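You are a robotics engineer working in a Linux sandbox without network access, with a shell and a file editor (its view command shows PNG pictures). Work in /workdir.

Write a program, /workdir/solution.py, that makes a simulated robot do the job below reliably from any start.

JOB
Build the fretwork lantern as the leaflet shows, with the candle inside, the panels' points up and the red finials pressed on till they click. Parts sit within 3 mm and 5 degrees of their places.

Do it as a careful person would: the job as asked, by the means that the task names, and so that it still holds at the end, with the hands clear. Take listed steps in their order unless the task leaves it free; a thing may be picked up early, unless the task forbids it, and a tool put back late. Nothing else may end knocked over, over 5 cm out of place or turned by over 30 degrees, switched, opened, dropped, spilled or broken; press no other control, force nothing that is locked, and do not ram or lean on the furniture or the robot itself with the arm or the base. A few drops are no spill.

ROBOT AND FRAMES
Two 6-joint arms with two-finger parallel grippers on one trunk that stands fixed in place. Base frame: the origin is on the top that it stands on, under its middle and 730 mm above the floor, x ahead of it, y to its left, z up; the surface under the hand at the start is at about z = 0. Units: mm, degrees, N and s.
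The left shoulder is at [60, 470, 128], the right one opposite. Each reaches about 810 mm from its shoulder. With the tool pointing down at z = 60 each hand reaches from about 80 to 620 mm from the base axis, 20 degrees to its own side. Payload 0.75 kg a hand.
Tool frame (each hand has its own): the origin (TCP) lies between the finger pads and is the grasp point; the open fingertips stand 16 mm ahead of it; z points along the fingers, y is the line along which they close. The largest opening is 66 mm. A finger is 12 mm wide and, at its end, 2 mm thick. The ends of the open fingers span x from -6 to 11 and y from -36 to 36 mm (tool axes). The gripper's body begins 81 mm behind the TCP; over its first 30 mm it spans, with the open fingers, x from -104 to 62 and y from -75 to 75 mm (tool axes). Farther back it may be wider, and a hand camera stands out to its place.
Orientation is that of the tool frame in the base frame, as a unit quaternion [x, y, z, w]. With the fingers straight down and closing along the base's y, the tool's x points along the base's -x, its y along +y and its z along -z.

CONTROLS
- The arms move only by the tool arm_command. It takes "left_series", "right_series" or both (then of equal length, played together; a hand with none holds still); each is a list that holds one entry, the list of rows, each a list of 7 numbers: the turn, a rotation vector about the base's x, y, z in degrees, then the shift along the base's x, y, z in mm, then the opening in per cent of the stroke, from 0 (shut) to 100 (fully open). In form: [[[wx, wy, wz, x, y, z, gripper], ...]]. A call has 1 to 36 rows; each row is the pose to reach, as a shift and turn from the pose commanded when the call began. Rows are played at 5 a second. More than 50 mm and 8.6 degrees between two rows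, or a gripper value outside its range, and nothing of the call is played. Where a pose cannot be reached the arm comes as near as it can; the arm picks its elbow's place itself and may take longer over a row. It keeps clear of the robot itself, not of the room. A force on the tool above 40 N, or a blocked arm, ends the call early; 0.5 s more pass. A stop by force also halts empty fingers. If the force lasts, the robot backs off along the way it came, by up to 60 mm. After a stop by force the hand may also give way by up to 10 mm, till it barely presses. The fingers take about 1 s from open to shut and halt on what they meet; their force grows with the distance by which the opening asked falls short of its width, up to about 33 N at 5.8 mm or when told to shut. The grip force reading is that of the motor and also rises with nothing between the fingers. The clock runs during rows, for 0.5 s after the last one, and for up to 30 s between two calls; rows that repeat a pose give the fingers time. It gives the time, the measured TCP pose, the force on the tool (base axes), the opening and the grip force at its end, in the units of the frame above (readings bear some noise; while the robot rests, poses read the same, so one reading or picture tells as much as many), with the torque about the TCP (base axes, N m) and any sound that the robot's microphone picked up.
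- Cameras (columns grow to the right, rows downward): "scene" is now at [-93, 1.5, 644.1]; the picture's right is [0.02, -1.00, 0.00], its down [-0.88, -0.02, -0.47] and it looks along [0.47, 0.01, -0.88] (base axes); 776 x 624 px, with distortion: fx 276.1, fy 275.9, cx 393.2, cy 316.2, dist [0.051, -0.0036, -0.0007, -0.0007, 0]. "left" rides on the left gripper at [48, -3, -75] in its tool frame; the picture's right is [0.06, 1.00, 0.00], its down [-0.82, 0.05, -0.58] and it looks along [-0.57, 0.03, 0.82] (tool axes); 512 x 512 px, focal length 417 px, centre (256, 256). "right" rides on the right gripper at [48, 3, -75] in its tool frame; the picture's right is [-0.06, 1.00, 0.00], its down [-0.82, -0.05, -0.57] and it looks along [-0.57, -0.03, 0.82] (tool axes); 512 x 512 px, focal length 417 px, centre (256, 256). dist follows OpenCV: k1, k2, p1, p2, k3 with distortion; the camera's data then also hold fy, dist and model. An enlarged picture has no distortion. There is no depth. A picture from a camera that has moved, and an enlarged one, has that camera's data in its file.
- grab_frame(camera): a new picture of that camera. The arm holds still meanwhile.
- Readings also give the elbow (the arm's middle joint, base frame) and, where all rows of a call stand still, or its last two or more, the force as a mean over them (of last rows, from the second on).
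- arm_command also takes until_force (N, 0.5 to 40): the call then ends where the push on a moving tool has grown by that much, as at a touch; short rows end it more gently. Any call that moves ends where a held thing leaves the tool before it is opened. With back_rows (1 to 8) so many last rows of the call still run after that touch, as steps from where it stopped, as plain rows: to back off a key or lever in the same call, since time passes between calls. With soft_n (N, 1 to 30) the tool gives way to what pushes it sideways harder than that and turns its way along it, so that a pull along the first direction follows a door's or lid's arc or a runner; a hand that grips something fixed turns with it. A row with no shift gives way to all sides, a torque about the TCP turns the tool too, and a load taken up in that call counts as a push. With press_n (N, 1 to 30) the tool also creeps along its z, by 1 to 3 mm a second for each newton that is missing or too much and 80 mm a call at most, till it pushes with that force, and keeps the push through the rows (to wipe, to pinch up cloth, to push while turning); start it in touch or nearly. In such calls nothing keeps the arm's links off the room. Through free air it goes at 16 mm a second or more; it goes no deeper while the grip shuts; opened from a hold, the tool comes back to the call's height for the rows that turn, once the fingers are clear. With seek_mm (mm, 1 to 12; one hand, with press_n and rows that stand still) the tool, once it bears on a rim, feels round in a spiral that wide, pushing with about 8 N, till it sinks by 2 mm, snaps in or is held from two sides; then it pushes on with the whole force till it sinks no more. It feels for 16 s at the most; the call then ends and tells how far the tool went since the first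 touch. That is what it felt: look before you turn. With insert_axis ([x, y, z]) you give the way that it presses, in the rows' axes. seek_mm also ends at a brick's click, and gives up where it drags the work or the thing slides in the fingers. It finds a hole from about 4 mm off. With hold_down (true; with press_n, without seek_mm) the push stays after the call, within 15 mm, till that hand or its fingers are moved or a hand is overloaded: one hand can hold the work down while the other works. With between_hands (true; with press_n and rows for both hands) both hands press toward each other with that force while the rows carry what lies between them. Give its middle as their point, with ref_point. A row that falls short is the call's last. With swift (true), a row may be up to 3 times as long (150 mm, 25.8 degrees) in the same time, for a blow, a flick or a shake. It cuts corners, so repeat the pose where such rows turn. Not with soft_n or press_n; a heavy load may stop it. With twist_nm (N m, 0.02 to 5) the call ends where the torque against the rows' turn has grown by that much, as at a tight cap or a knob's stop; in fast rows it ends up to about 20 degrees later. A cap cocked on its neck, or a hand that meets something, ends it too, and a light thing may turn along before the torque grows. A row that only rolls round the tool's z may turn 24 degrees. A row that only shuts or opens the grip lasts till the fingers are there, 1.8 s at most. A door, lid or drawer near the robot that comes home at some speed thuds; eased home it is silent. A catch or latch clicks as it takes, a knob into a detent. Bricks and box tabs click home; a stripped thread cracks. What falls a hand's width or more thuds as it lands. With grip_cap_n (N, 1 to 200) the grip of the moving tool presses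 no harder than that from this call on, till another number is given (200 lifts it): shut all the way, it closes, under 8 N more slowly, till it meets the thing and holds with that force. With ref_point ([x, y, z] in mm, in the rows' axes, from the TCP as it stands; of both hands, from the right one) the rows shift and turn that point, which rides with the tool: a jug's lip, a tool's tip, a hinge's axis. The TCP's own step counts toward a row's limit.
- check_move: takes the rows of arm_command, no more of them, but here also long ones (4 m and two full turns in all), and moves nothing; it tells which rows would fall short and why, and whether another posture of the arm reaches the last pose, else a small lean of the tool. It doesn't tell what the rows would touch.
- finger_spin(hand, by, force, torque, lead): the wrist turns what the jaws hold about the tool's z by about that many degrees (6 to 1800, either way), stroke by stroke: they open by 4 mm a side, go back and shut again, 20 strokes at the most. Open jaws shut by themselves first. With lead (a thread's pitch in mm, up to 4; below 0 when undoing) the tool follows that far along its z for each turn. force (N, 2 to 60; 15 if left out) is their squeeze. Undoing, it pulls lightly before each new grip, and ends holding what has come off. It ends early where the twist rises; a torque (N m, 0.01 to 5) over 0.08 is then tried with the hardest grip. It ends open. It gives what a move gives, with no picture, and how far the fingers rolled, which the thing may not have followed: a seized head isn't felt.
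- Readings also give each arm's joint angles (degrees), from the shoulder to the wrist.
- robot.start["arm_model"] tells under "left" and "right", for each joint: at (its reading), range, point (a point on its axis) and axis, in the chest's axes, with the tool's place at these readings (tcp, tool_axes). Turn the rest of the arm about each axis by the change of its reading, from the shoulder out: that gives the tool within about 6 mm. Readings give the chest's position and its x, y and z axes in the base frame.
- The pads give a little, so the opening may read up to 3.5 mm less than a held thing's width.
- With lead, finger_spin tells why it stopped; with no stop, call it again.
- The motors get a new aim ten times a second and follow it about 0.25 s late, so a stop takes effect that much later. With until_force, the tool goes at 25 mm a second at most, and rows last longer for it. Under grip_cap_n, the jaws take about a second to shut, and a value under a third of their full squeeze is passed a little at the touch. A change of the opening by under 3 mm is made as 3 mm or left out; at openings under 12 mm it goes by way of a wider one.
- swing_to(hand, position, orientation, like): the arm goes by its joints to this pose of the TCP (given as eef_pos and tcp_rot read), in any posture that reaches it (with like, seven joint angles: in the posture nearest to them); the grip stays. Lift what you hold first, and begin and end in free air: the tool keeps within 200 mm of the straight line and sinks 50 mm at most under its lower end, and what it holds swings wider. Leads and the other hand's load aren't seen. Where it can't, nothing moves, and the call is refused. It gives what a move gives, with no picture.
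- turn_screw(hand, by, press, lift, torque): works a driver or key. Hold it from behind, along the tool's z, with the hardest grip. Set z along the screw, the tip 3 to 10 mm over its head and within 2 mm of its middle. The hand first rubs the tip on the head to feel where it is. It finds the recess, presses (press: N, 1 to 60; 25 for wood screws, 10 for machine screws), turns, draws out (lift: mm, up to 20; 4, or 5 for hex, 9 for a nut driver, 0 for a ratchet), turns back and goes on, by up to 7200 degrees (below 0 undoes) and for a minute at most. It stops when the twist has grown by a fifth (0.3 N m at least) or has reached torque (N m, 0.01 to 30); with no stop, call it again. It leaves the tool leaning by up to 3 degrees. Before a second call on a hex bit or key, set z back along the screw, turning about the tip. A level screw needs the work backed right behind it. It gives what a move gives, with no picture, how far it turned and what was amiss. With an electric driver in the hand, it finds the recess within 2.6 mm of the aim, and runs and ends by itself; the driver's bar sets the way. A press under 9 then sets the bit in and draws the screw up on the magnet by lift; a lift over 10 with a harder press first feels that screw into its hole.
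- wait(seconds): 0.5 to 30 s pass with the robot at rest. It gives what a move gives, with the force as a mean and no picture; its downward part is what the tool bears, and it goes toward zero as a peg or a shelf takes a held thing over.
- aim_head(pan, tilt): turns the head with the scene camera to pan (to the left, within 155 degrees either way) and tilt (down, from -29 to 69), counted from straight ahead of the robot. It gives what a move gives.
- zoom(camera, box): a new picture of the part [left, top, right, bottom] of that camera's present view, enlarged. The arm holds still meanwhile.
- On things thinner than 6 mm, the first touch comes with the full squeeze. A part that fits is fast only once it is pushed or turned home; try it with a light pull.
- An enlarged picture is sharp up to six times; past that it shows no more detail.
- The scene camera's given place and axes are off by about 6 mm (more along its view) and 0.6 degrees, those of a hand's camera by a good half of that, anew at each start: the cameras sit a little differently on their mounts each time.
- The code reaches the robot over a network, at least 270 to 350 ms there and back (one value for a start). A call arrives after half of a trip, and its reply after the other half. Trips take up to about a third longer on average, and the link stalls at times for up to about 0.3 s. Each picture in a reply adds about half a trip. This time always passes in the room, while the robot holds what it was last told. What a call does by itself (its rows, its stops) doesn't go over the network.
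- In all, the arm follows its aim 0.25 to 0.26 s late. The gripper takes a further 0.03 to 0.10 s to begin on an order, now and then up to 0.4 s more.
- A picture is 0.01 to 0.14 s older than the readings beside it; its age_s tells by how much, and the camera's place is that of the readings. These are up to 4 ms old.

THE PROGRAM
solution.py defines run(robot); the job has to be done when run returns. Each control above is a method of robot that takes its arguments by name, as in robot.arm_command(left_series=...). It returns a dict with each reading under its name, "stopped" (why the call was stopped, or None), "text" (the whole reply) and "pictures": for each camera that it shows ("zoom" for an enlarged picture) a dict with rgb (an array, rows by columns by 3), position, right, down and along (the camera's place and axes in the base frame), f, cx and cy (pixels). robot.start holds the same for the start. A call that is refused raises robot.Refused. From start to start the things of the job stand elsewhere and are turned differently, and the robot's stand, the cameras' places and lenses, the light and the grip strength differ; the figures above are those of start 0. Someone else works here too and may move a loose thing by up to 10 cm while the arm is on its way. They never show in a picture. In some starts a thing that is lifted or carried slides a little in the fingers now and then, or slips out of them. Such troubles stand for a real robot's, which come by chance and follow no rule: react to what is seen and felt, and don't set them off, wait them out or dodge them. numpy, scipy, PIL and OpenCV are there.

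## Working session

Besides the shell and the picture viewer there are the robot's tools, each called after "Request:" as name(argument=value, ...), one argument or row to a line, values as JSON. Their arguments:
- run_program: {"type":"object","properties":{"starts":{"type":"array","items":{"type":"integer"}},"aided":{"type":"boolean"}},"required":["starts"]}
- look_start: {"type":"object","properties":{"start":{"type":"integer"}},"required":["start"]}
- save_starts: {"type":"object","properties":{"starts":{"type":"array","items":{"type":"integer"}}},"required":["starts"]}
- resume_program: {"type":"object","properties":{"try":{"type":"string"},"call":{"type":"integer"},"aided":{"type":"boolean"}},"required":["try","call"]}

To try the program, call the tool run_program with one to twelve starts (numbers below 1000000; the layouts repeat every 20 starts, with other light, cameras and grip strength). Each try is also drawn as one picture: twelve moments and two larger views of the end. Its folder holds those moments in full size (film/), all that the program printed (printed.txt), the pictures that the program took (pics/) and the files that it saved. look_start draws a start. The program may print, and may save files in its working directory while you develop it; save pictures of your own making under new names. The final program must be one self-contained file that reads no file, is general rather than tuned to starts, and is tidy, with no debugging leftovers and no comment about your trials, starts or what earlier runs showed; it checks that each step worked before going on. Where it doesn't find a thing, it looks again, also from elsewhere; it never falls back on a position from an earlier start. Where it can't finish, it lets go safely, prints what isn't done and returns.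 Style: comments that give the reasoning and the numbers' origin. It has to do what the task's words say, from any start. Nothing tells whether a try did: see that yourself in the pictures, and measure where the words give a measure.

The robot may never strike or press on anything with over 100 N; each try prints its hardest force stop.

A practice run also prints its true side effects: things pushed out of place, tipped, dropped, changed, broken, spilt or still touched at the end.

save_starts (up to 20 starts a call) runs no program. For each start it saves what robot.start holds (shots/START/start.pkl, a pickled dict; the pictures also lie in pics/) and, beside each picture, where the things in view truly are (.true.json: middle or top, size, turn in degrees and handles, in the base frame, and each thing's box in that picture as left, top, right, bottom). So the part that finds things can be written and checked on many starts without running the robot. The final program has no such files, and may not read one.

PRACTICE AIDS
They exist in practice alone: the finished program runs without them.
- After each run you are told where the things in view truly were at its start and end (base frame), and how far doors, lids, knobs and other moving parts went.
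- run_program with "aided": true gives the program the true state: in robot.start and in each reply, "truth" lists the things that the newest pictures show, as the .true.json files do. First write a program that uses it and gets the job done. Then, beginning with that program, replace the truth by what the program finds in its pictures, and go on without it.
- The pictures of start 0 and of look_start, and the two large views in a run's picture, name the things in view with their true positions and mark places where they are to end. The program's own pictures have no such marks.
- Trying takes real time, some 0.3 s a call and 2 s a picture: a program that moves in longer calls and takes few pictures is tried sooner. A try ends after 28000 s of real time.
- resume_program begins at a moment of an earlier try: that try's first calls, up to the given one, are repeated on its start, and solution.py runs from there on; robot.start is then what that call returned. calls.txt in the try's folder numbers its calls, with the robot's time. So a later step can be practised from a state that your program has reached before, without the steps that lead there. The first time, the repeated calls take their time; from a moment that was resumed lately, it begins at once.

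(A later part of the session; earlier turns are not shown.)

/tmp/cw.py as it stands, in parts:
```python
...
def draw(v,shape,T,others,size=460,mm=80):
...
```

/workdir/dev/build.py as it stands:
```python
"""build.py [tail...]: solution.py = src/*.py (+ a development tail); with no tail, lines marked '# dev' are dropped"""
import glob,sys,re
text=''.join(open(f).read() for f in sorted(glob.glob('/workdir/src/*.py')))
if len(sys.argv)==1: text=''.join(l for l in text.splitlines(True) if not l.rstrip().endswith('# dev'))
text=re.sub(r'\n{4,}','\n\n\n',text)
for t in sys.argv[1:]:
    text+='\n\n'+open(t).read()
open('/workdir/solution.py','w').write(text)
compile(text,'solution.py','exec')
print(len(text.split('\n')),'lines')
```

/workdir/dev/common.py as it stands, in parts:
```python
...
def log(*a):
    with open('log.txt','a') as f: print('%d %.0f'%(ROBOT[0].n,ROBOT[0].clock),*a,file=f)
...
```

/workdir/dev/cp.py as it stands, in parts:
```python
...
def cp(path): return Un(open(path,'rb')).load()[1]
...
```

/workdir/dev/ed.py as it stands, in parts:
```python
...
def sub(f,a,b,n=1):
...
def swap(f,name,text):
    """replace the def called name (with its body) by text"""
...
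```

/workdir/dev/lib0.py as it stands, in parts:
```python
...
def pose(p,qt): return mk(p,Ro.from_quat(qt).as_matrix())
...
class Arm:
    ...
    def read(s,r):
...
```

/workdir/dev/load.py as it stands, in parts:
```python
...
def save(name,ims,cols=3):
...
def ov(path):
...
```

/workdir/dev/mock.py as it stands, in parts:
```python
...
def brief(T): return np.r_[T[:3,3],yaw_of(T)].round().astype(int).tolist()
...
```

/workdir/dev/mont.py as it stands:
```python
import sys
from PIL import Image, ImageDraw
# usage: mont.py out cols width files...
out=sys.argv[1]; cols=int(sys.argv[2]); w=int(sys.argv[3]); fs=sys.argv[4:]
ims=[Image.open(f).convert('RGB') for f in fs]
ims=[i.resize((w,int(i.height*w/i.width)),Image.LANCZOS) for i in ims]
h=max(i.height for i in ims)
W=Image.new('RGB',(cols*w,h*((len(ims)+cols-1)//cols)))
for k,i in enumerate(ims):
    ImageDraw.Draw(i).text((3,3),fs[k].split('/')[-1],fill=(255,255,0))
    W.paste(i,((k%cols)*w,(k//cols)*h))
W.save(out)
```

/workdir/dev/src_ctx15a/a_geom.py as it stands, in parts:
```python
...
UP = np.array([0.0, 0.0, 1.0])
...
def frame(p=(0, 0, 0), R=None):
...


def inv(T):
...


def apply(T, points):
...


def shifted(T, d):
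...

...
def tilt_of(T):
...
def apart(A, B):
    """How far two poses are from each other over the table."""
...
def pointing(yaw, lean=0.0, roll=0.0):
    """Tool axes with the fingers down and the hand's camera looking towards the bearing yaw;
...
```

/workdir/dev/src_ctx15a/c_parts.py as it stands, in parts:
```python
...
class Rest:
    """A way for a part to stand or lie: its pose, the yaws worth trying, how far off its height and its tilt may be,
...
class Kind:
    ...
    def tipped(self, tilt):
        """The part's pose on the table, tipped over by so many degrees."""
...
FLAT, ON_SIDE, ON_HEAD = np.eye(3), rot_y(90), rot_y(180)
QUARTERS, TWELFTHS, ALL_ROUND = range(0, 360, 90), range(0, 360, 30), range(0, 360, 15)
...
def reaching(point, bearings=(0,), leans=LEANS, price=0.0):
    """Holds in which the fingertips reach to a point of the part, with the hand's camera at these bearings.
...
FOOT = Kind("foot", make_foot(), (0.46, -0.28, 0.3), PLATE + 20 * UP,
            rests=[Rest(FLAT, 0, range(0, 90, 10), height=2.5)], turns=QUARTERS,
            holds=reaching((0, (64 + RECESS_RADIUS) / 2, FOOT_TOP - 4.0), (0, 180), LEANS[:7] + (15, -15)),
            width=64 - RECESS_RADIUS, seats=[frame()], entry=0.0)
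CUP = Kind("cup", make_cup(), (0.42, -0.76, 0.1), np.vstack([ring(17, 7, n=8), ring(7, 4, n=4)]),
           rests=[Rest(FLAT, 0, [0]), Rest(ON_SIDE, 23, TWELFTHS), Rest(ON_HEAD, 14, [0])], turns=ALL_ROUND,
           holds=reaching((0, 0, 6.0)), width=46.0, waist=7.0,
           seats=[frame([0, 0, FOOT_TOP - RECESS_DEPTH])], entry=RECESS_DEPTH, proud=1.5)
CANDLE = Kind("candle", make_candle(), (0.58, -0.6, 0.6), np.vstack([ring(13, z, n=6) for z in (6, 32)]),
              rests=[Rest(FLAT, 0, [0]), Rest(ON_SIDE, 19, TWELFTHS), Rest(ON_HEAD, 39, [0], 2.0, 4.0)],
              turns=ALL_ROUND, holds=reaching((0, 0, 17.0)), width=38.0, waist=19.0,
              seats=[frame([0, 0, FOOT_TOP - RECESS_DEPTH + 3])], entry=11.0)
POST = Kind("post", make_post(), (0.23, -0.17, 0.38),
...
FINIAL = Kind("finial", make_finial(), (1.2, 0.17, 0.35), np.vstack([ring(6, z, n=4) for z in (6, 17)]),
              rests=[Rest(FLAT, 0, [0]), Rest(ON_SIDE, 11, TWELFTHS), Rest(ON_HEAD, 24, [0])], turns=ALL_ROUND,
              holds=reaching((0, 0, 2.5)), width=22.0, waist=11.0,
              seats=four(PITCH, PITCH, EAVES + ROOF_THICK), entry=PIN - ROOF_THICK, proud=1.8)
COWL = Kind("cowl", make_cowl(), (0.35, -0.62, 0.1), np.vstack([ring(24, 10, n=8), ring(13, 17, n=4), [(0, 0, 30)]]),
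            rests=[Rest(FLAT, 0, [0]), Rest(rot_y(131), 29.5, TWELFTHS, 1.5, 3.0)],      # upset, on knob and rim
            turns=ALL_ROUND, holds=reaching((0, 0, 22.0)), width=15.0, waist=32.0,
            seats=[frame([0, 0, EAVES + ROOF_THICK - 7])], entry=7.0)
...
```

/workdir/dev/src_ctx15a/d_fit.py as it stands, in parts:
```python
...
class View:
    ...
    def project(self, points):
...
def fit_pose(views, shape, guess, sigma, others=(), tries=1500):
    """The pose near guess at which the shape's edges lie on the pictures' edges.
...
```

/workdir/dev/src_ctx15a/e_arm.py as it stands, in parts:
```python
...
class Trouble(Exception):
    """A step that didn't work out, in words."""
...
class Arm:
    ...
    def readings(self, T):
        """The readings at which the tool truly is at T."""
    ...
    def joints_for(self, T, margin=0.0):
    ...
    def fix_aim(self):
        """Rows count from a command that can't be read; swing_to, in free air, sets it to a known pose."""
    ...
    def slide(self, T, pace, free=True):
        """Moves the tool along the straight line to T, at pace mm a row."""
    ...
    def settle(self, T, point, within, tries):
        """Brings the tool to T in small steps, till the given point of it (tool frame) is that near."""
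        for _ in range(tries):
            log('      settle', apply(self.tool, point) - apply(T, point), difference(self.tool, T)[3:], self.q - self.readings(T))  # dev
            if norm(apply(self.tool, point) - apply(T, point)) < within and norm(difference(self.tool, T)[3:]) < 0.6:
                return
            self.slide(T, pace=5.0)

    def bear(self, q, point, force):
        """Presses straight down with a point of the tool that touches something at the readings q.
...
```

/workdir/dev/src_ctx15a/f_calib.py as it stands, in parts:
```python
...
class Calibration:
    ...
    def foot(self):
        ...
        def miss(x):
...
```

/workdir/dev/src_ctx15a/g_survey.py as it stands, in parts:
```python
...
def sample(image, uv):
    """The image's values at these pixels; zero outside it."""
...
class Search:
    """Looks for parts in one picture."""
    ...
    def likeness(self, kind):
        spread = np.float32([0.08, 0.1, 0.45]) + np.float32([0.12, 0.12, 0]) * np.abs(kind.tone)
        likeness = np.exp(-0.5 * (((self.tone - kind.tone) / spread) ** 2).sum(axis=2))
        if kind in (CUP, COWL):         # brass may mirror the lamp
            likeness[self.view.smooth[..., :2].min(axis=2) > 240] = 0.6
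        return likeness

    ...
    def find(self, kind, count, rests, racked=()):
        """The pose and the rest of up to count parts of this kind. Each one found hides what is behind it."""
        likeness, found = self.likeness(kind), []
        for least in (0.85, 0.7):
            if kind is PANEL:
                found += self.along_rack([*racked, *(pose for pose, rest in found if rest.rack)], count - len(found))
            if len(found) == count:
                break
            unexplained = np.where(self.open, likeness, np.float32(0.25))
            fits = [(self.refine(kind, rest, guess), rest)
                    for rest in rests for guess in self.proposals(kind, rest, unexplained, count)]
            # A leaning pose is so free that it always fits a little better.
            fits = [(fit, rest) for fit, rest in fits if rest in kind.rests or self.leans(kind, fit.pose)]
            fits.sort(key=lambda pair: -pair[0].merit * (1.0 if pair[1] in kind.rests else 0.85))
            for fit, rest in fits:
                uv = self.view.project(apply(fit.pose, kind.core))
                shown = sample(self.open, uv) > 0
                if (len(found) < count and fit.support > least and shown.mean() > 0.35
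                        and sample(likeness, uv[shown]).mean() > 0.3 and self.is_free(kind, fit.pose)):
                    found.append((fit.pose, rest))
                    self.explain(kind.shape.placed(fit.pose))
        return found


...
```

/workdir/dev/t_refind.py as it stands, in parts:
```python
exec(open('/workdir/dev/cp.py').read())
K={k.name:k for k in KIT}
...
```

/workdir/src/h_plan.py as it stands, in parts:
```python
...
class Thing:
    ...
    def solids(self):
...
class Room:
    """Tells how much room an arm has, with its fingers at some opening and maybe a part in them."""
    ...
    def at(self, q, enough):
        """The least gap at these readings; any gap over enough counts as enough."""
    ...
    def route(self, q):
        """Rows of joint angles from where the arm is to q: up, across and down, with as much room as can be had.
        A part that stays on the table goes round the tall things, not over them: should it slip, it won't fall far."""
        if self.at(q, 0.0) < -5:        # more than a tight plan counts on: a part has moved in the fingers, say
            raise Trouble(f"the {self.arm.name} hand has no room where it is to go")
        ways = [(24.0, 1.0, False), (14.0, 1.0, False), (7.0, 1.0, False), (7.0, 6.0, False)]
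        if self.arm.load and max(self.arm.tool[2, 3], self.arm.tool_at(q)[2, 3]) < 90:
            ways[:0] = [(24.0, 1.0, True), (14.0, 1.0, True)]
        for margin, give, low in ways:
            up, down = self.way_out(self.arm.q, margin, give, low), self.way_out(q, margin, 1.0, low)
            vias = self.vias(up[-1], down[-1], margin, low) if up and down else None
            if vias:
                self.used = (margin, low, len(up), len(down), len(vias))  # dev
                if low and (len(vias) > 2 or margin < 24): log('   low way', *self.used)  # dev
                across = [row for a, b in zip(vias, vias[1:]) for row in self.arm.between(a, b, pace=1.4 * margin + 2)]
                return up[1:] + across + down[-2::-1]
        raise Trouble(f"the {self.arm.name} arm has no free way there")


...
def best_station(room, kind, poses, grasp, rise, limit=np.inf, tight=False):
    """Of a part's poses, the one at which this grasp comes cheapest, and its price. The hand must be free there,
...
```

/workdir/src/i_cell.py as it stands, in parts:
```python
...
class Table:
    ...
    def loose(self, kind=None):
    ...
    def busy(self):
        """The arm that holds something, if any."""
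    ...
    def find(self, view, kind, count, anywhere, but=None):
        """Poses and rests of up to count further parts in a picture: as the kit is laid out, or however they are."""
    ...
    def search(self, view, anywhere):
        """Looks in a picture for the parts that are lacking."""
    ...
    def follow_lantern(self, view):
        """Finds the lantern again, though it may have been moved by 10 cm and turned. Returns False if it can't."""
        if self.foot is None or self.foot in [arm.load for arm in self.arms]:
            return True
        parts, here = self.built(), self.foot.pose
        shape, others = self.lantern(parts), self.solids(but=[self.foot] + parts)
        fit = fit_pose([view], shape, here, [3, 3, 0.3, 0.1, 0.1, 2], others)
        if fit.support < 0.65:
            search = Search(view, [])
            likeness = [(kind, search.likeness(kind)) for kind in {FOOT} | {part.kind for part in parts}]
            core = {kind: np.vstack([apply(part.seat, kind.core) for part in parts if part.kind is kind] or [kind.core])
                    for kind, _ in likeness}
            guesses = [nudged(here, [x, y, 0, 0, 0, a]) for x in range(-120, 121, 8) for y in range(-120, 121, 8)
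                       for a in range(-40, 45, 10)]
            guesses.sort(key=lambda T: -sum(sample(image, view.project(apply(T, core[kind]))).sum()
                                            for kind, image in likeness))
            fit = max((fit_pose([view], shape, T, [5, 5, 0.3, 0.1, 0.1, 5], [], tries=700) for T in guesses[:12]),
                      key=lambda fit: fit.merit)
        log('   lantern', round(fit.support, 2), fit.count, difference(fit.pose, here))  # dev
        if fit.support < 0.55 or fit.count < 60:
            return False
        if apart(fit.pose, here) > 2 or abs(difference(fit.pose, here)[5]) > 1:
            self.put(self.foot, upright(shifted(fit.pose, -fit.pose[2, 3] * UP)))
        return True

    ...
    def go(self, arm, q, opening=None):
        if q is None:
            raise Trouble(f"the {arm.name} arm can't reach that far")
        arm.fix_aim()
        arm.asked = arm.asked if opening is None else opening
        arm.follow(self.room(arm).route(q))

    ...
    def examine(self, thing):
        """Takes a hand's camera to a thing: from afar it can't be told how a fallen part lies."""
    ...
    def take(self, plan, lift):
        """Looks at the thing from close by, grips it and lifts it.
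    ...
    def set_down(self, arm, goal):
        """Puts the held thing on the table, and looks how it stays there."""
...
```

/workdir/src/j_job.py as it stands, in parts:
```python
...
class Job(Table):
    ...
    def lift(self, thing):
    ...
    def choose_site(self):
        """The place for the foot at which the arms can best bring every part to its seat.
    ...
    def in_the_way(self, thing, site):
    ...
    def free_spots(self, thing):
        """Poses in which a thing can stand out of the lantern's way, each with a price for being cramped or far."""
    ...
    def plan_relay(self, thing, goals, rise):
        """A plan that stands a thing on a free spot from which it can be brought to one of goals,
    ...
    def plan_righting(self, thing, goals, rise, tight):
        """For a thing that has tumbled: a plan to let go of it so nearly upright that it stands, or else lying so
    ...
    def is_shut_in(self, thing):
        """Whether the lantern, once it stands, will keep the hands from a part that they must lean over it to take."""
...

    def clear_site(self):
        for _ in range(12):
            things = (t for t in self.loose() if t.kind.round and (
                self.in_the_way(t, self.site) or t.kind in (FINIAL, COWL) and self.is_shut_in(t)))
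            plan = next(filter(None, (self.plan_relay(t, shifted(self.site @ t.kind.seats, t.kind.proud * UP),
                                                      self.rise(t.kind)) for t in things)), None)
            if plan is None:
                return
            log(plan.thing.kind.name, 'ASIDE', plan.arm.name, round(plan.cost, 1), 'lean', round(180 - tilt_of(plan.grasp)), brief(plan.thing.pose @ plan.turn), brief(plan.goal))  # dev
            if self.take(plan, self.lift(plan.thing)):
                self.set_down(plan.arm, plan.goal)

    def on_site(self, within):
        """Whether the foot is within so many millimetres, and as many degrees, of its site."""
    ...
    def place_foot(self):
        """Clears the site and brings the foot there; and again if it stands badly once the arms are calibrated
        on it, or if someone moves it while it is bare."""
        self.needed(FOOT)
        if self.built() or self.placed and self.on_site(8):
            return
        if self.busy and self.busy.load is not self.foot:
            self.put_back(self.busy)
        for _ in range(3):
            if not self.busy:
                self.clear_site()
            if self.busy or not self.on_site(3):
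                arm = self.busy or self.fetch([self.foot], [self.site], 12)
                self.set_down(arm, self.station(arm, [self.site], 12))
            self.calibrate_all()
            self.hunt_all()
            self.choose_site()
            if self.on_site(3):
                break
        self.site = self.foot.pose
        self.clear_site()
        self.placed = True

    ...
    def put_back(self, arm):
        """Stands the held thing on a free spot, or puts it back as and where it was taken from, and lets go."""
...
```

```bash
cd /workdir && grep -n "candle" runs/061_start2016/log.txt | head; tail -22 runs/061_start2016/log.txt | cut -c1-150; sed -n 97,125p runs/061_start2016/calls.txt | tr '\n' ';'; cat > /tmp/a3.py <<'E'
__name__='x'
exec(open('/tmp/fly2.py').read())
job=cp('/workdir/runs/061_start2016/cp_find_kit0.pkl')
f=job.loose(FINIAL); f[2].pose=frame([170,200,0]); f[3].pose=frame([150,280,0])
plan=job.plan(job.foot,[job.site],12); arm=plan.arm
for o in job.arms: o.q=o.joints_for(frame([250,-430*o.side,260],pointing(0)))
arm.q=arm.readings(shifted(job.foot.pose@plan.turn@plan.grasp,12*UP)); arm.load=job.foot; arm.hold=inv(plan.grasp); arm.opening=39.8; arm.asked=0
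job.foot.home=job.foot.pose
room=job.room(arm); print(room.at(arm.readings(shifted(plan.goal,12*UP)@plan.grasp),0))
spots,price=job.free_spots(job.foot); print(len(spots))
goal=best_station(Room(arm, job.solids(), FOOT.opening), FOOT, spots[np.argsort(price)[:40]]@FOOT.tipped(0), inv(arm.hold), 12, tight=True)[1]
print(brief(goal), room.at(arm.readings(shifted(goal,12*UP)@plan.grasp),0))
E
python3 /tmp/a3.py
```

```text
34:59 171    found candle 2 [242.0, -15.4, 37.8, 0.0, 178.6, 0.8]
84 251    hold [ 0.85 -0.45 -0.23 -0.23 -0.87 -0.04] 21.8
84 251    low way 24.0 True 4 3 3
90 265    seen 0.97 [ 0.6  -0.72 -0.76  0.65  0.07  0.  ]
90 265 foot direct left 0.0 lean 0 [432.0, 59.1, 0.0, 0.0, -0.0, -44.4] [250.0, 50.0, 0.0, -0.0, -0.0, -110.0]
92 275    seen 1.0 [ 0.04  0.19 -0.22  0.34 -0.19 -0.01]
94 280       settle [ 0.4  -0.07  2.23] [-0.04 -0.1   0.06] [-0.01 -0.12 -0.21 -0.05  0.23  0.06]
95 282       settle [-0.96  0.34 -1.5 ] [ 0.1   0.33 -0.1 ] [-0.01  0.13  0.04  0.15  0.13 -0.14]
96 284       settle [ 0.96  0.04 -0.08] [ 0.13 -0.21 -0.21] [ 0.02  0.13 -0.22 -0.25  0.03 -0.14]
99 288    hold [ 0.56 -0.54  0.27 -0.02 -0.12 -0.32] 39.8
99 288 TROUBLE the left hand has no room where it is to go
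108 291 TROUBLE the left hand has no room where it is to go
117 298 TROUBLE the left hand has no room where it is to go
126 306 TROUBLE the left hand has no room where it is to go
135 313 TROUBLE the left hand has no room where it is to go
144 320 TROUBLE the left hand has no room where it is to go
153 327 TROUBLE the left hand has no room where it is to go
162 334 TROUBLE the left hand has no room where it is to go
171 341 TROUBLE the left hand has no room where it is to go
180 348 TROUBLE the left hand has no room where it is to go
189 355 TROUBLE the left hand has no room where it is to go
198 362 TROUBLE the left hand has no room where it is to go
211 385 END cpu 86.068479713
97 285.8 s arm_command;98 288.2 s arm_command;99 288.5 s grab_frame;100 289.9 s arm_command;101 291.1 s arm_command;102 291.4 s grab_frame;103 291.9 s zoom;104 292.4 s zoom;105 293.0 s zoom;106 293.5 s zoom;107 294.1 s zoom;108 294.5 s zoom;109 296.9 s arm_command;110 298.2 s arm_command;111 298.6 s grab_frame;112 299.2 s zoom;113 299.7 s zoom;114 300.3 s zoom;115 300.8 s zoom;116 301.4 s zoom;117 301.9 s zoom;118 304.4 s arm_command;119 305.6 s arm_command;120 306.0 s grab_frame;121 306.5 s zoom;122 307.0 s zoom;123 307.5 s zoom;124 308.0 s zoom;125 308.5 s zoom;-16.88822747454563
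18Traceback (most recent call last):
  File "/tmp/a3.py", line 12, in <module>
    print(brief(goal), room.at(arm.readings(shifted(goal,12*UP)@plan.grasp),0))
          ~~~~~^^^^^^
  File "<string>", line 2, in brief
TypeError: 'NoneType' object is not subscriptable
```

```bash
cd /workdir && sed -n 1,74p src/g_survey.py; ls runs/061_start2016/*.pkl
```

```text
# ----------------------------------------------------------------------------
# Finding things anywhere on the table: colour proposes, and the fit of the edges decides.
# ----------------------------------------------------------------------------
TABLE_X, TABLE_Y = (-170.0, 620.0), (-500.0, 500.0)     # all that either arm can reach, and a little more


def table_grid(step):
    x, y = np.meshgrid(np.arange(*TABLE_X, step), np.arange(*TABLE_Y, step), indexing="ij")
    return np.stack([x, y, np.zeros_like(x)], axis=-1)


def table_colour(view):
    """The table is the greenest large thing in any picture of it."""
    pixels = view.smooth[::6, ::6].reshape(-1, 3)
    green = pixels[:, 1] / (pixels[:, 0] + pixels[:, 2] + 30)
    return np.median(pixels[green >= np.percentile(green, 70)], axis=0)


def overview(robot):
    """One sharp picture of the whole table, pieced together from enlargements of the head's view."""
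    whole = robot.grab_frame(camera="scene")["pictures"]["scene"]
    plain = View(whole)
    corners = np.array(list(itertools.product(TABLE_X, TABLE_Y, (0, 60))))
    uv = np.clip(plain.project(corners), 0, plain.size)
    low, high = uv.min(axis=0), uv.max(axis=0)
    scale = 1050 / plain.f                              # about 1.5 pixels a millimetre
    size = np.round((high - low) * scale).astype(int)
    centre = (plain.centre + 0.5 - low) * scale
    canvas = np.zeros((size[1], size[0], 3), np.uint8)
    # The boxes are given in the distorted picture, where the table looks up to 6 % larger.
    low, high = (np.clip(plain.centre + (k - plain.centre) * 1.06, 0, plain.size) for k in (low, high))
    cell, tint = (high - low) / (3, 2), None
    for i, j in ((1, 0), (1, 1), (0, 0), (0, 1), (2, 0), (2, 1))[::-1]:
        crop = np.clip([low + cell * (i - 0.04, j - 0.04), low + cell * (i + 1.04, j + 1.04)], 0, plain.size)
        tile = View(robot.zoom(camera="scene", box=crop.ravel().tolist())["pictures"]["zoom"])
        tint = table_colour(tile) if tint is None else tint
        even = np.clip(tile.rgb * (tint / table_colour(tile)), 0, 255).astype(np.uint8)     # each has its own exposure
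        k = 1050 / tile.f
        cv2.warpAffine(even, np.c_[k * np.eye(2), centre - 0.5 - k * tile.centre], tuple(size), canvas,
                       cv2.INTER_CUBIC, cv2.BORDER_TRANSPARENT)
    return View({**whole, "rgb": canvas, "f": 1050.0, "cx": centre[0], "cy": centre[1]})


def sample(image, uv):
    """The image's values at these pixels; zero outside it."""
    u, v = np.round(uv[..., 0]).astype(int), np.round(uv[..., 1]).astype(int)
    inside = (u >= 0) & (u < image.shape[1]) & (v >= 0) & (v < image.shape[0])
    return image[v * inside, u * inside] * inside


class Search:
    """Looks for parts in one picture."""

    def __init__(self, view, solids, floors=()):
        """solids hide what is behind them. floors are flat things, on which parts may have landed."""
        self.view, self.solids = view, []
        red, green, blue = cv2.split(np.log((view.smooth + 8) / (table_colour(view) + 8)).astype(np.float32))
        self.tone = np.dstack([red - green, blue - green, red])
        self.open = np.ones(view.rgb.shape[:2], np.uint8)       # where nothing known is seen
        self.explain([s for s in solids if not any(s[0] is floor for floor, _ in floors)])
        self.solids, self.floors = list(solids), list(floors)
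        self.ground = table = table_grid(4.0).reshape(-1, 3)
        for floor, T in floors:
            middle = apply(T, floor.corners)[:, 2].mean()
            over = table[floor.distance(apply(inv(T), table + middle * UP)) < 0]
            self.ground = np.vstack([self.ground, over + (middle + np.ptp(floor.corners[:, 2]) / 2) * UP])

    def explain(self, solids):
        self.solids += solids
        for solid, T in solids:
            corners = apply(T, solid.corners)
            if (apply(inv(self.view.pose), corners)[:, 2] > 5).all():
runs/061_start2016/cp_find_foot0.pkl
runs/061_start2016/cp_find_kit0.pkl
runs/061_start2016/ov108.pkl
runs/061_start2016/ov117.pkl
runs/061_start2016/ov126.pkl
runs/061_start2016/ov13.pkl
runs/061_start2016/ov135.pkl
runs/061_start2016/ov144.pkl
runs/061_start2016/ov153.pkl
runs/061_start2016/ov162.pkl
runs/061_start2016/ov171.pkl
runs/061_start2016/ov180.pkl
runs/061_start2016/ov189.pkl
runs/061_start2016/ov198.pkl
runs/061_start2016/ov207.pkl
runs/061_start2016/ov55.pkl
```

```bash
cd /workdir && sed -n 28,36p runs/061_start2016/log.txt | cut -c1-120; cat > /tmp/a4.py <<'E'
exec(open('/workdir/dev/cp.py').read())
R='/workdir/runs/061_start2016/'
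job=cp(R+'cp_find_kit0.pkl'); v=ov(R+'ov55.pkl'); v.pose=job.head.pose
c=job.loose(CANDLE)[0]; job.things.remove(c)
T=frame([242,-15,0]); uv=v.project(np.array([[242,-15,20.]]))[0].astype(int)
for P in (T,c.pose):
    f=fit_pose([v],CANDLE.shape,P,[3,3,.8,1,1,.1],job.solids()); print(brief(f.pose),f.support,f.count,f.merit)
s=Search(v,job.solids()); L=s.likeness(CANDLE); print('likeness',sample(L,v.project(apply(T,CANDLE.core))).round(2), 'tone',s.tone[uv[1]-4:uv[1]+4,uv[0]-4:uv[0]+4].mean((0,1)), v.rgb[uv[1],uv[0]])
print(job.find(v,CANDLE,1,False)); print([brief(p) for p,r in job.find(v,CANDLE,1,True)])
ims=[draw(v,[(CANDLE.shape,P)],4)[(uv[1]-50)*4:(uv[1]+50)*4,(uv[0]-50)*4:(uv[0]+50)*4] for P in (T,c.pose)]+[cv2.resize(v.rgb[uv[1]-50:uv[1]+50,uv[0]-50:uv[0]+50],None,fx=4,fy=4)]
save('/tmp/c.png',ims)
E
python3 /tmp/a4.py; sed -n 52,60p runs/061_start2016/calls.txt
```

```text
55 142    found cowl 0 [116.3, -248.6, -0.1, 0.0, -0.1, 0.0]
55 142    found cup 0 [255.2, -178.0, -0.3, 0.2, 0.4, 0.0]
55 142    found finial 0 [475.5, -289.7, -0.5, -0.4, -0.5, -0.0]
55 142    found finial 0 [226.9, -265.6, -0.3, -0.7, 0.0, 0.0]
55 142    found finial 0 [291.6, 108.7, -0.3, 0.2, -0.4, -0.0]
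55 142    found finial 0 [196.5, 126.1, -0.2, -0.1, -0.1, -0.0]
59 171    found candle 2 [242.0, -15.4, 37.8, 0.0, 178.6, 0.8]
59 171 site [250.0, 50.0, 0.0, 0.0, 0.0, 70.0] [inf, 10.6, 20.6] foot [432.0, 59.1, 0.0, -0.0, -0.0, 45.6]
59 171 checkpoint find_kit0
[241, -13, 0, 0] 0.9440559440559441 143 118.99999999999999
[240, -13, 38, 79] 0.7602739726027398 146 41.0
likeness [0.1  0.11 0.43 0.28 0.4  0.14 0.24 0.17 0.11 0.1  0.17 0.21] tone [ 0.29 -0.44  0.35] [255 200 112]
[]
[]
52 145.0 s zoom
53 145.5 s zoom
54 146.0 s zoom
55 146.5 s zoom
56 164.8 s arm_command
57 165.2 s grab_frame
58 171.1 s arm_command
59 171.4 s grab_frame
60 195.7 s arm_command
```

View /tmp/c.png

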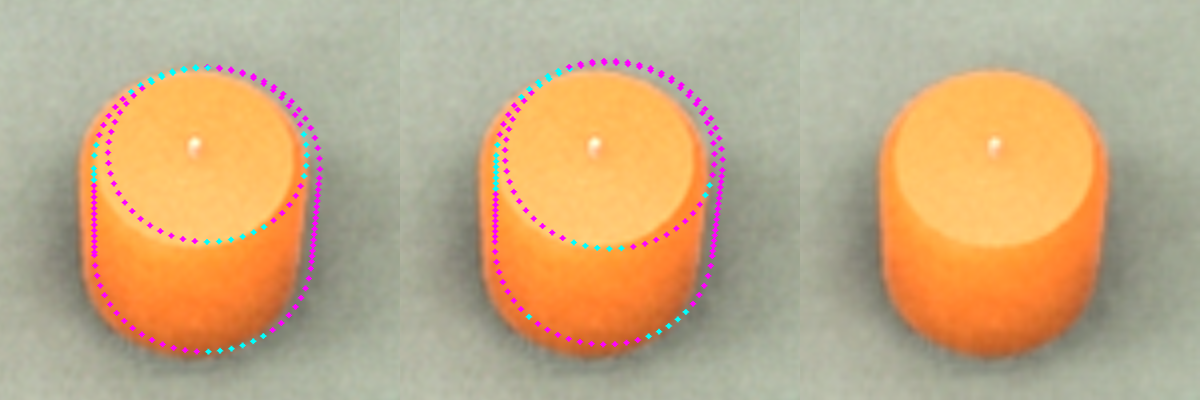

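```bash
cd /workdir && cat > /tmp/e5.py <<'E'
exec(open('/workdir/dev/ed.py').read())
sub('g_survey','''        likeness = np.exp(-0.5 * (((self.tone - kind.tone) / spread) ** 2).sum(axis=2))
''','''        miss = self.tone - kind.tone
        clipped = self.view.smooth[..., 0] > 240        # there the true red may be stronger than it shows
        miss[clipped] += np.clip(-miss[clipped, :1], 0, 0.4) * (1, 0, 1)
        likeness = np.exp(-0.5 * ((miss / spread) ** 2).sum(axis=2))
''')
sub('g_survey','''            # A leaning pose is so free that it always fits a little better.
''','''            # A leaning pose is so free that it always fits a little better, and most parts stay as they are laid out.
''')
sub('g_survey','''(1.0 if pair[1] in kind.rests else 0.85))''','''(0.85 if pair[1] in kind.leanings else 1.0)
                      * (1.1 if pair[1] is kind.rests[0] else 1.0))''')
sub('h_plan','''        if self.at(q, 0.0) < -5:        # more than a tight plan counts on: a part has moved in the fingers, say
            raise Trouble(f"the {self.arm.name} hand has no room where it is to go")
''','')
sub('i_cell','''        arm.fix_aim()
        arm.asked = arm.asked if opening is None else opening
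''','''        if Room(arm, self.solids(), arm.opening if opening is None else opening).at(q, 0.0) < -5:
            raise Trouble(f"the {arm.name} hand has no room there")        # as when a part has swung in its fingers
        arm.fix_aim()
        arm.asked = arm.asked if opening is None else opening
''')
sub('e_arm','''                return
            self.slide(T, pace=5.0)
''','''                return
            if self.pressure > 20:
                raise Trouble(f"the {self.name} hand has met something")
            self.slide(T, pace=5.0)
''')
swap('j_job','clear_site','''
    def plan_aside(self, thing):
        """A plan that takes a small part out of the lantern's way, if it is in it."""
        kind = thing.kind
        if not kind.round or not (self.in_the_way(thing, self.site) or kind in (FINIAL, COWL) and self.is_shut_in(thing)):
            return None
        if not thing.sure:
            self.examine(thing)
        goals, rise = shifted(self.site @ kind.seats, kind.proud * UP), self.rise(kind)
        return self.plan_relay(thing, goals, rise) or thing.tumbled and self.plan_righting(thing, goals, rise, False)

    def clear_site(self):
        for _ in range(12):
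            plan = next(filter(None, map(self.plan_aside, self.loose())), None)
            if plan is None:
                return
            log(plan.thing.kind.name, 'ASIDE', plan.arm.name, round(plan.cost, 1), 'lean', round(180 - tilt_of(plan.grasp)), brief(plan.thing.pose @ plan.turn), brief(plan.goal))  # dev
            if self.take(plan, self.lift(plan.thing)):
                self.set_down(plan.arm, plan.goal)
''')
sub('j_job','''            if not self.busy:
                self.clear_site()
            if self.busy or''','''            if not self.busy:
                self.clear_site()
            if self.on_the_site():
                self.choose_site()
                continue
            if self.busy or''')
E
grep -n "def on_site" -B3 -A32 src/j_job.py | head -5; sed -n '/def enter/,/def bring/p' src/j_job.py | grep -v "# dev$"
```

```text
193-            if self.take(plan, self.lift(plan.thing)):
194-                self.set_down(plan.arm, plan.goal)
195-
196:    def on_site(self, within):
197-        """Whether the foot is within so many millimetres, and as many degrees, of its site."""
    def enter(self, arm, place, turn):
        """Gets the held part's tips into their holes. The arm lands within about half a millimetre of its aim, which
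        is all the play there is, so it touches down lightly, looks, and tries again with the miss taken out.
        Returns where the arm's readings put the part, less where it is seen."""
        kind = arm.load.kind
        middle, bias, planned = kind.tips.mean(axis=0), np.zeros(3), arm.hold
        for attempt in range(10):
            if attempt == (0 if kind is PANEL else 3):
                self.post_lookout(arm, kind, place)
            mouth, _, miss, offset = self.take_aim(arm, place, turn)
            if norm(difference(arm.hold, planned)[3:]) > 8:
                raise Trouble(f"the {kind.name} has swung round in the fingers")
            T = shifted(mouth, offset + bias) @ inv(arm.hold)
            if attempt == 0 and kind is PANEL:          # there are only 2 mm between its ends and the pins
                arm.settle(shifted(T, (PIN + 6) * UP), apply(arm.hold, middle), within=1.0, tries=2)
            arm.slide(shifted(T, 5 * UP), pace=4)
            arm.settle(shifted(T, 5 * UP), apply(arm.hold, middle), within=0.7, tries=2)
            for push in (4.5, 7.5, 10.5):       # the joints may also stick short of their aim, with nothing touched
                arm.slide(shifted(T, -push * UP), pace=1.5, free=False)
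                if arm.tool[2, 3] - T[2, 3] < -2.8 or arm.pressure > 1.5:
                    break
            _, splay, miss, offset = self.take_aim(arm, place, turn)
            # A panel reaches only 4.4 mm into each groove: where one end pushes its post over, the other slips out.
            if miss[:, 2].max() < -2.0 and norm(miss.mean(axis=0)[:2]) + (splay if kind is PANEL else 0) < 2.7:
                return offset
            bias -= 0.4 * np.clip(miss.mean(axis=0), -1.5, 1.5) * (1, 1, 0)
            arm.slide(shifted(arm.tool, (5 - min(miss[:, 2].min(), 0)) * UP), pace=3, free=False)
        raise Trouble(f"the {kind.name} won't go into its place")

    def lower(self, arm, place, goal):
        """Lowers the part to the goal in stages, each checked, and leans on it with 5 to 10 N if it sticks.
        The soft arm presses with about 0.7 N for each millimetre by which its aim lies beyond."""
        thing, kind = arm.load, arm.load.kind
        for stage in np.r_[np.arange(arm.carried[2, 3] - goal[2, 3] - 14, 10, -28), 0]:
            near = stage + (4.0 if stage else 2.0 + kind.proud)
            for push in (0.0 if stage else 3.0, 8.0, 14.0):
                arm.slide(shifted(goal, (stage - push) * UP) @ inv(arm.hold), pace=3, free=False)
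                if arm.carried[2, 3] - goal[2, 3] < near:
                    break
                self.see_load(arm, self.watch(arm, kind, place), 0.5)       # it may only have slid in the fingers
                if apart(thing.pose, self.foot.pose @ place) > 4 or tilt_of(thing.pose) > 5:
                    raise Trouble(f"the {kind.name} has caught on something")
                if thing.pose[2, 3] - place[2, 3] < near:
                    break
            else:
                if stage or thing.pose[2, 3] - place[2, 3] > 0.3 * kind.entry:      # else it will drop home by itself
                    raise Trouble(f"the {kind.name} sticks on its way in")

    def bring(self, kind, place):
```

```bash
cd /workdir && python3 - <<'E'
s=open('/tmp/e5.py').read()
s=s[:s.index("sub('j_job','''            if not self.busy:")]
s+='''
sub('j_job',"""        if self.busy and self.busy.load is not self.foot:
            self.put_back(self.busy)
        for _ in range(3):
            if not self.busy:
                self.clear_site()
""","""        if self.busy and (self.busy.load is not self.foot or self.blockers()):
            self.put_back(self.busy)
        for _ in range(3):
            if not self.busy:
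                self.clear_site()
            if self.blockers() and not self.on_site(3):
                self.choose_site(fixed=self.blockers())
                continue
""")
sub('j_job',"""    def place_foot(self):
""","""    def blockers(self):
        \\"\\"\\"The small parts that stand where the foot is to go.\\"\\"\\"
        return [thing for thing in self.loose() if thing.kind.round and self.beside(thing, self.site) < 5]

    def place_foot(self):
""")
sub('j_job',"""    def in_the_way(self, thing, site):
        if thing.kind in (CUP, CANDLE):         # these are taken while the foot is still bare
            return np.abs(apply(inv(site), thing.pose[:3, 3])[:2]).max() < 64 + thing.kind.radius + 14
""","""    @staticmethod
    def beside(thing, site):
        \\"\\"\\"The gap between a thing and the foot at a site.\\"\\"\\"
        return np.abs(apply(inv(site), thing.pose[:3, 3])[:2]).max() - 64 - thing.kind.radius

    def in_the_way(self, thing, site):
        if thing.kind in (CUP, CANDLE):         # these are taken while the foot is still bare
            return self.beside(thing, site) < 14
""")
sub('j_job',"""    def choose_site(self):
        \\"\\"\\"The place for the foot at which the arms can best bring every part to its seat.
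        A new place should have reach to spare, since the foot lands a few millimetres off.\\"\\"\\"
""","""    def choose_site(self, fixed=()):
        \\"\\"\\"The place for the foot at which the arms can best bring every part to its seat. Small parts can be put
        aside, unless they are fixed. A new place should have reach to spare: the foot lands a few millimetres off.\\"\\"\\"
""")
sub('j_job',"small = [thing for thing in self.loose() if thing.kind.round]","small = [thing for thing in self.loose() if thing.kind.round and thing not in fixed]")
'''
open('/tmp/e5.py','w').write(s)
E
python3 /tmp/e5.py && python3 dev/build.py && python3 dev/lint.py -a; cat > /tmp/det.py <<'E'
exec(open('/workdir/dev/cp.py').read())
import sys
for R in sorted(glob.glob('/workdir/runs/'+sys.argv[1]+'_start*/')):
    if not os.path.exists(R+'cp_find_kit0.pkl'): continue
    job=cp(R+'cp_find_kit0.pkl'); want=[t for t in job.things]
    n=sorted(int(f.split('ov')[-1][:-4]) for f in glob.glob(R+'ov*.pkl'))[1]
    v=ov(R+'ov%d.pkl'%n); v.pose=job.head.pose
    out=[]
    for anywhere in (False,True):
        job.things=[t for t in want if not t.kind.round]; log=lambda *a:None
        job.search(v,anywhere)
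        got=[t for t in job.things if t.kind.round]
        out.append([t.kind.name for t in want if t.kind.round and not any(g.kind is t.kind and apart(g.pose,t.pose)<6 and not g.tumbled for g in got)]+['+'+g.kind.name for g in got if not any(g.kind is t.kind and apart(g.pose,t.pose)<6 for t in want)])
    c=[t for t in want if t.kind is CANDLE][0]
    L=sample(Search(v,[]).likeness(CANDLE),v.project(apply(frame([*c.pose[:2,3],0]),CANDLE.core))).mean()
    print(R.split('/')[-2],out,round(float(L),2),flush=True)
E
(python3 /tmp/det.py '06[01]' > /tmp/d1.txt & python3 /tmp/det.py '05[89]' > /tmp/d2.txt; wait); cat /tmp/d1.txt /tmp/d2.txt
```

```text
2485 lines
attribute? 137 hull.equations
attribute? 138 hull.simplices
attribute? 2457 contextlib.suppress
attribute? 137 hull.equations
unused: []
long: [2051]
060_start2004 [[], []] 0.68
060_start2005 [[], ['candle']] 0.59
060_start2009 [[], []] 0.62
060_start2011 [[], []] 0.52
061_start2012 [[], []] 0.52
061_start2013 [[], []] 0.69
061_start2014 [[], []] 0.44
061_start2015 [[], []] 0.68
061_start2016 [[], []] 0.7
061_start2017 [[], []] 0.61
061_start2018 [[], []] 0.68
061_start2019 [[], []] 0.43
061_start2022 [[], []] 0.72
061_start2024 [[], []] 0.72
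061_start2025 [[], []] 0.47
061_start2031 [[], []] 0.66
058_start1000 [[], []] 0.71
058_start1001 [[], []] 0.47
058_start1003 [[], []] 0.67
058_start1004 [[], []] 0.7
058_start1005 [[], ['candle']] 0.62
058_start1006 [[], []] 0.64
058_start1007 [[], []] 0.67
058_start1008 [[], []] 0.62
058_start1009 [[], []] 0.58
058_start1010 [[], ['candle']] 0.56
058_start1012 [[], []] 0.59
058_start1013 [[], []] 0.63
059_start2000 [[], []] 0.67
059_start2001 [[], []] 0.41
059_start2002 [[], ['candle']] 0.67
059_start2003 [[], []] 0.68
059_start2004 [[], []] 0.68
059_start2005 [[], ['candle']] 0.59
059_start2006 [[], []] 0.53
059_start2007 [[], []] 0.53
059_start2008 [[], []] 0.69
059_start2009 [[], []] 0.62
059_start2010 [[], ['candle']] 0.61
059_start2011 [[], []] 0.52
```

```bash
cd /workdir && sed -n 2051p solution.py; cat > /tmp/a5.py <<'E'
exec(open('/workdir/dev/cp.py').read())
ims=[]
for R in ('060_start2005','058_start1010','059_start2002','058_start1005','059_start2010','059_start2000'):
    R='/workdir/runs/'+R+'/'
    job=cp(R+'cp_find_kit0.pkl'); c=job.loose(CANDLE)[0]; job.things.remove(c)
    n=sorted(int(f.split('ov')[-1][:-4]) for f in glob.glob(R+'ov*.pkl'))[1]
    v=ov(R+'ov%d.pkl'%n); v.pose=job.head.pose
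    got=job.find(v,CANDLE,1,True)
    print(R,brief(c.pose),[(brief(p),round(tilt_of(p)),(CANDLE.rests+CANDLE.leanings).index(r)) for p,r in got])
    for P in [c.pose]+[p for p,r in got]:
        f=fit_pose([v],CANDLE.shape,P,[1,1,.8,1,1,.1],job.solids()); print('  ',round(f.support,2),f.count,round(f.merit))
        uv=v.project(apply(c.pose,[[0,0,20.]]))[0].astype(int)
        ims.append(draw(v,[(CANDLE.shape,f.pose)],4)[(uv[1]-40)*4:(uv[1]+40)*4,(uv[0]-40)*4:(uv[0]+40)*4])
save('/tmp/c.png',ims,4)
E
python3 /tmp/a5.py; grep -h "refound candle" runs/05[5-9]*/log.txt runs/06*/log.txt | head
```

```text
        if not kind.round or not (self.in_the_way(thing, self.site) or kind in (FINIAL, COWL) and self.is_shut_in(thing)):
/workdir/runs/060_start2005/ [391, -32, 0, 0] [([393, -32, 35, 1], 176, 2)]
   0.95 133 115
   0.99 138 135
/workdir/runs/058_start1010/ [391, 5, 0, 0] [([393, 5, 36, -4], 177, 2)]
   0.94 134 110
   0.97 138 126
/workdir/runs/059_start2002/ [297, -43, 0, 0] [([298, -43, 36, -1], 177, 2)]
   0.94 140 116
   0.97 145 133
/workdir/runs/058_start1005/ [385, -37, 0, 0] [([387, -37, 36, -3], 177, 2)]
   0.94 134 110
   0.98 138 129
/workdir/runs/059_start2010/ [391, 3, 0, 0] [([392, 3, 37, -1], 177, 2)]
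   0.94 134 110
   0.96 138 123
/workdir/runs/059_start2000/ [162, -101, 0, 0] [([162, -101, 0, 0], 0, 0)]
   0.93 143 113
   0.93 143 113
131 350    refound candle 2 0 [392.1, 3.1, 0.5, 0.1, -0.2, 0.0]
121 315    refound candle 2 0 [160.1, -148.2, -0.3, 0.0, -0.1, 0.0]
128 328    refound candle 1 2 [153.4, -72.1, 34.3, -0.0, 179.5, -3.4]
142 367    refound candle 1 1 [310.9, -295.9, 18.4, -68.0, 68.9, 69.2]
```

View /tmp/c.png

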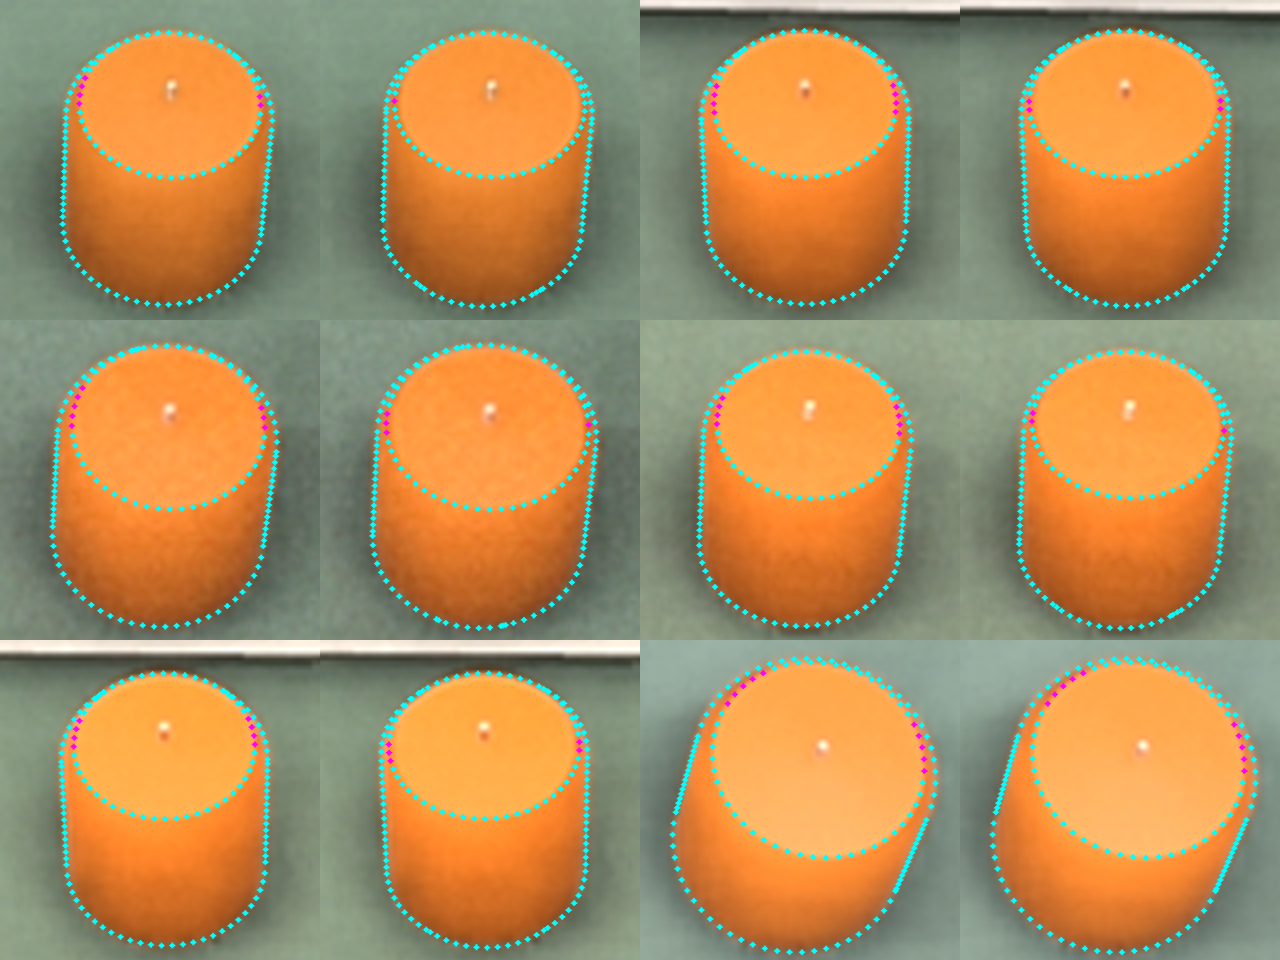

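```bash
cd /workdir && grep -l "refound candle 1 2" runs/0[56]*/log.txt; cat > /tmp/e6.py <<'E'
exec(open('/workdir/dev/ed.py').read())
sub('c_parts','''              rests=[Rest(FLAT, 0, [0]), Rest(ON_SIDE, 19, TWELFTHS), Rest(ON_HEAD, 39, [0], 2.0, 4.0)],
              turns=ALL_ROUND, holds=reaching((0, 0, 17.0)), width=38.0, waist=19.0,
''','''              rests=[Rest(FLAT, 0, [0]), Rest(ON_SIDE, 19, TWELFTHS)],       # its wick keeps it from standing on its head
              turns=ALL_ROUND, holds=reaching((0, 0, 17.0)), width=38.0, waist=19.0,
'''.replace('       # its wick keeps it from standing on its head',''))
sub('j_job','''        if not kind.round or not (self.in_the_way(thing, self.site) or kind in (FINIAL, COWL) and self.is_shut_in(thing)):
            return None
''','''        late = kind in (FINIAL, COWL)           # these are taken when the lantern stands
        if not (kind.round and self.in_the_way(thing, self.site) or late and self.is_shut_in(thing)):
            return None
''')
E
python3 /tmp/e6.py; python3 dev/build.py && python3 dev/lint.py -a;  (python3 /tmp/det.py '06[01]' > /tmp/d1.txt & python3 /tmp/det.py '05[89]' > /tmp/d2.txt; wait); cat /tmp/d1.txt /tmp/d2.txt | grep -v "\[\[\], \[\]\]"
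```

```text
runs/059_start2006/log.txt
2486 lines
attribute? 137 hull.equations
attribute? 138 hull.simplices
attribute? 2458 contextlib.suppress
attribute? 137 hull.equations
unused: []
long: []
Still running in the background as job /tmp/bash_jobs.1000/75ce113707db (pid 18505).
```

```bash
cd /workdir && grep -n "candle\|TROUBLE" runs/059_start2006/log.txt | cut -c1-200 | head -30; cat /tmp/d1.txt /tmp/d2.txt | wc -l; top -bn1 | head -12
```

```text
33:53 144    found candle 2 [155.3, -76.8, 36.3, 0.0, 179.9, 3.3]
67:128 328    refound candle 1 2 [153.4, -72.1, 34.3, -0.0, 179.5, -3.4]
68:128 328 candle RELAY right 0.4 lean 120 [153.4, -72.1, 34.3, 176.4, -23.2, 1.1] [310.0, -260.0, 18.8, 69.3, -69.3, 69.3]
74:142 367    refound candle 1 1 [310.9, -295.9, 18.4, -68.0, 68.9, 69.2]
75:142 367 candle direct right 4.2 lean 38 [310.9, -295.9, 18.4, -69.1, -68.2, -70.3] [259.1, 38.9, 20.2, 0.0, 0.0, -20.0]
310:510 1126 TROUBLE the finial isn't where it was
37
top - 16:51:24 up 14:29,  0 users,  load average: 1.15, 1.60, 2.03
Tasks: 83 total, 2 running, 81 sleep, 0 d-sleep, 0 stopped, 0 zombie
%Cpu(s): 50.0 us,  0.0 sy,  0.0 ni, 50.0 id,  0.0 wa,  0.0 hi,  0.0 si,  0.0 st 
MiB Mem :   3984.7 total,   2938.2 free,    579.5 used,    762.8 buff/cache     
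MiB Swap:      0.0 total,      0.0 free,      0.0 used.   3405.2 avail Mem 

  PID USER      PR  NI    VIRT    RES    SHR S  %CPU  %MEM     TIME+ COMMAND
18515 agent     20   0  633760 233252  53232 R  99.3   5.7   9:42.16 python3.13
    1 root      10 -10   67820  15784  10052 S   0.0   0.4   7:18.94 process_a+
    2 root      20   0       0      0      0 S   0.0   0.0   0:00.02 kthreadd
    3 root      20   0       0      0      0 S   0.0   0.0   0:00.00 pool_work+
    4 root       0 -20       0      0      0 I   0.0   0.0   0:00.00 kworker/R+
```

```bash
cd /workdir && sed -n 75,100p runs/059_start2006/log.txt | cut -c1-130 | grep -n "left at\|checkpoint"; cat > /tmp/a6.py <<'E'
import glob,cv2,re
R='/workdir/runs/059_start2006/'
L=[l.split()[0] for l in open(R+'calls.txt') if 'grab_frame' in l or 'zoom' in l]
fs=sorted(glob.glob(R+'pics/*.png'),key=lambda f:int(f.split('/')[-1].split('_')[0]))
print(len(L),len(fs))
m=dict(zip(map(int,L),fs[-len(L):]))
print([(k,v.split('/')[-1]) for k,v in m.items() if 125<k<175])
E
python3 /tmp/a6.py; cat dev/sum.py | head -40
```

```text
15:168 425    left at 0.92 217 [-1.48  0.56 -0.33 -0.38 -0.09  0.  ] 2
16:168 425 checkpoint install2
230 233
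[(126, '154_zoom.png'), (128, '156_right.png'), (130, '159_right.png'), (136, '165_right.png'), (138, '168_right.png'), (142, '172_right.png'), (145, '176_right.png'), (154, '185_right.png'), (156, '188_right.png'), (157, '189_zoom.png'), (162, '194_right.png'), (163, '195_zoom.png'), (167, '199_right.png'), (168, '200_zoom.png'), (171, '204_left.png')]
"""sum.py RUN: troubles, tries and the like per start"""
import sys,glob,re
for f in sorted(glob.glob('/workdir/runs/%s_*/log.txt'%sys.argv[1]),key=lambda f:int(f.split('start')[1].split('/')[0])):
    L=open(f).read().split('\n'); out=[]; kind=None; n=0
    for l in L:
        m=re.match(r'\d+ \d+ (\w+) (direct|RELAY|ASIDE)',l)
        if m: kind=m.group(1)
        if ' try ' in l: n+=1
        if 'checkpoint install' in l: out.append('%s%d'%(kind[:2],n)); n=0
    print(f.split('/')[-2],' '.join(out),L[-2].split()[:2])
    for l in L:
        if 'TROUBLE' in l or 'Traceback' in l or 'lantern moved' in l: print('     ',re.sub(' +',' ',l)[:130])
```

```bash
cd /workdir && python3 dev/mont.py /tmp/m.png 3 420 runs/059_start2006/pics/{156_right,172_right,199_right}.png; cat /tmp/d1.txt /tmp/d2.txt | grep -v "\[\[\], \[\]\]"; grep -c "" /tmp/d1.txt /tmp/d2.txt; grep -H "RELAY.*lean \(9\|1[0-9]\)[0-9] " runs/05[6-9]*/log.txt runs/061*/log.txt | cut -c1-170
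```

```text
/tmp/d1.txt:16
/tmp/d2.txt:21
runs/058_start1000/log.txt:507 1156 finial RELAY left 0.8 lean 90 [406.4, 210.7, 11.0, 53.6, -84.0, 72.8] [430.0, 340.0, 11.0, 23.5, -87.8, 23.5]
runs/059_start2006/log.txt:128 328 candle RELAY right 0.4 lean 120 [153.4, -72.1, 34.3, 176.4, -23.2, 1.1] [310.0, -260.0, 18.8, 69.3, -69.3, 69.3]
```

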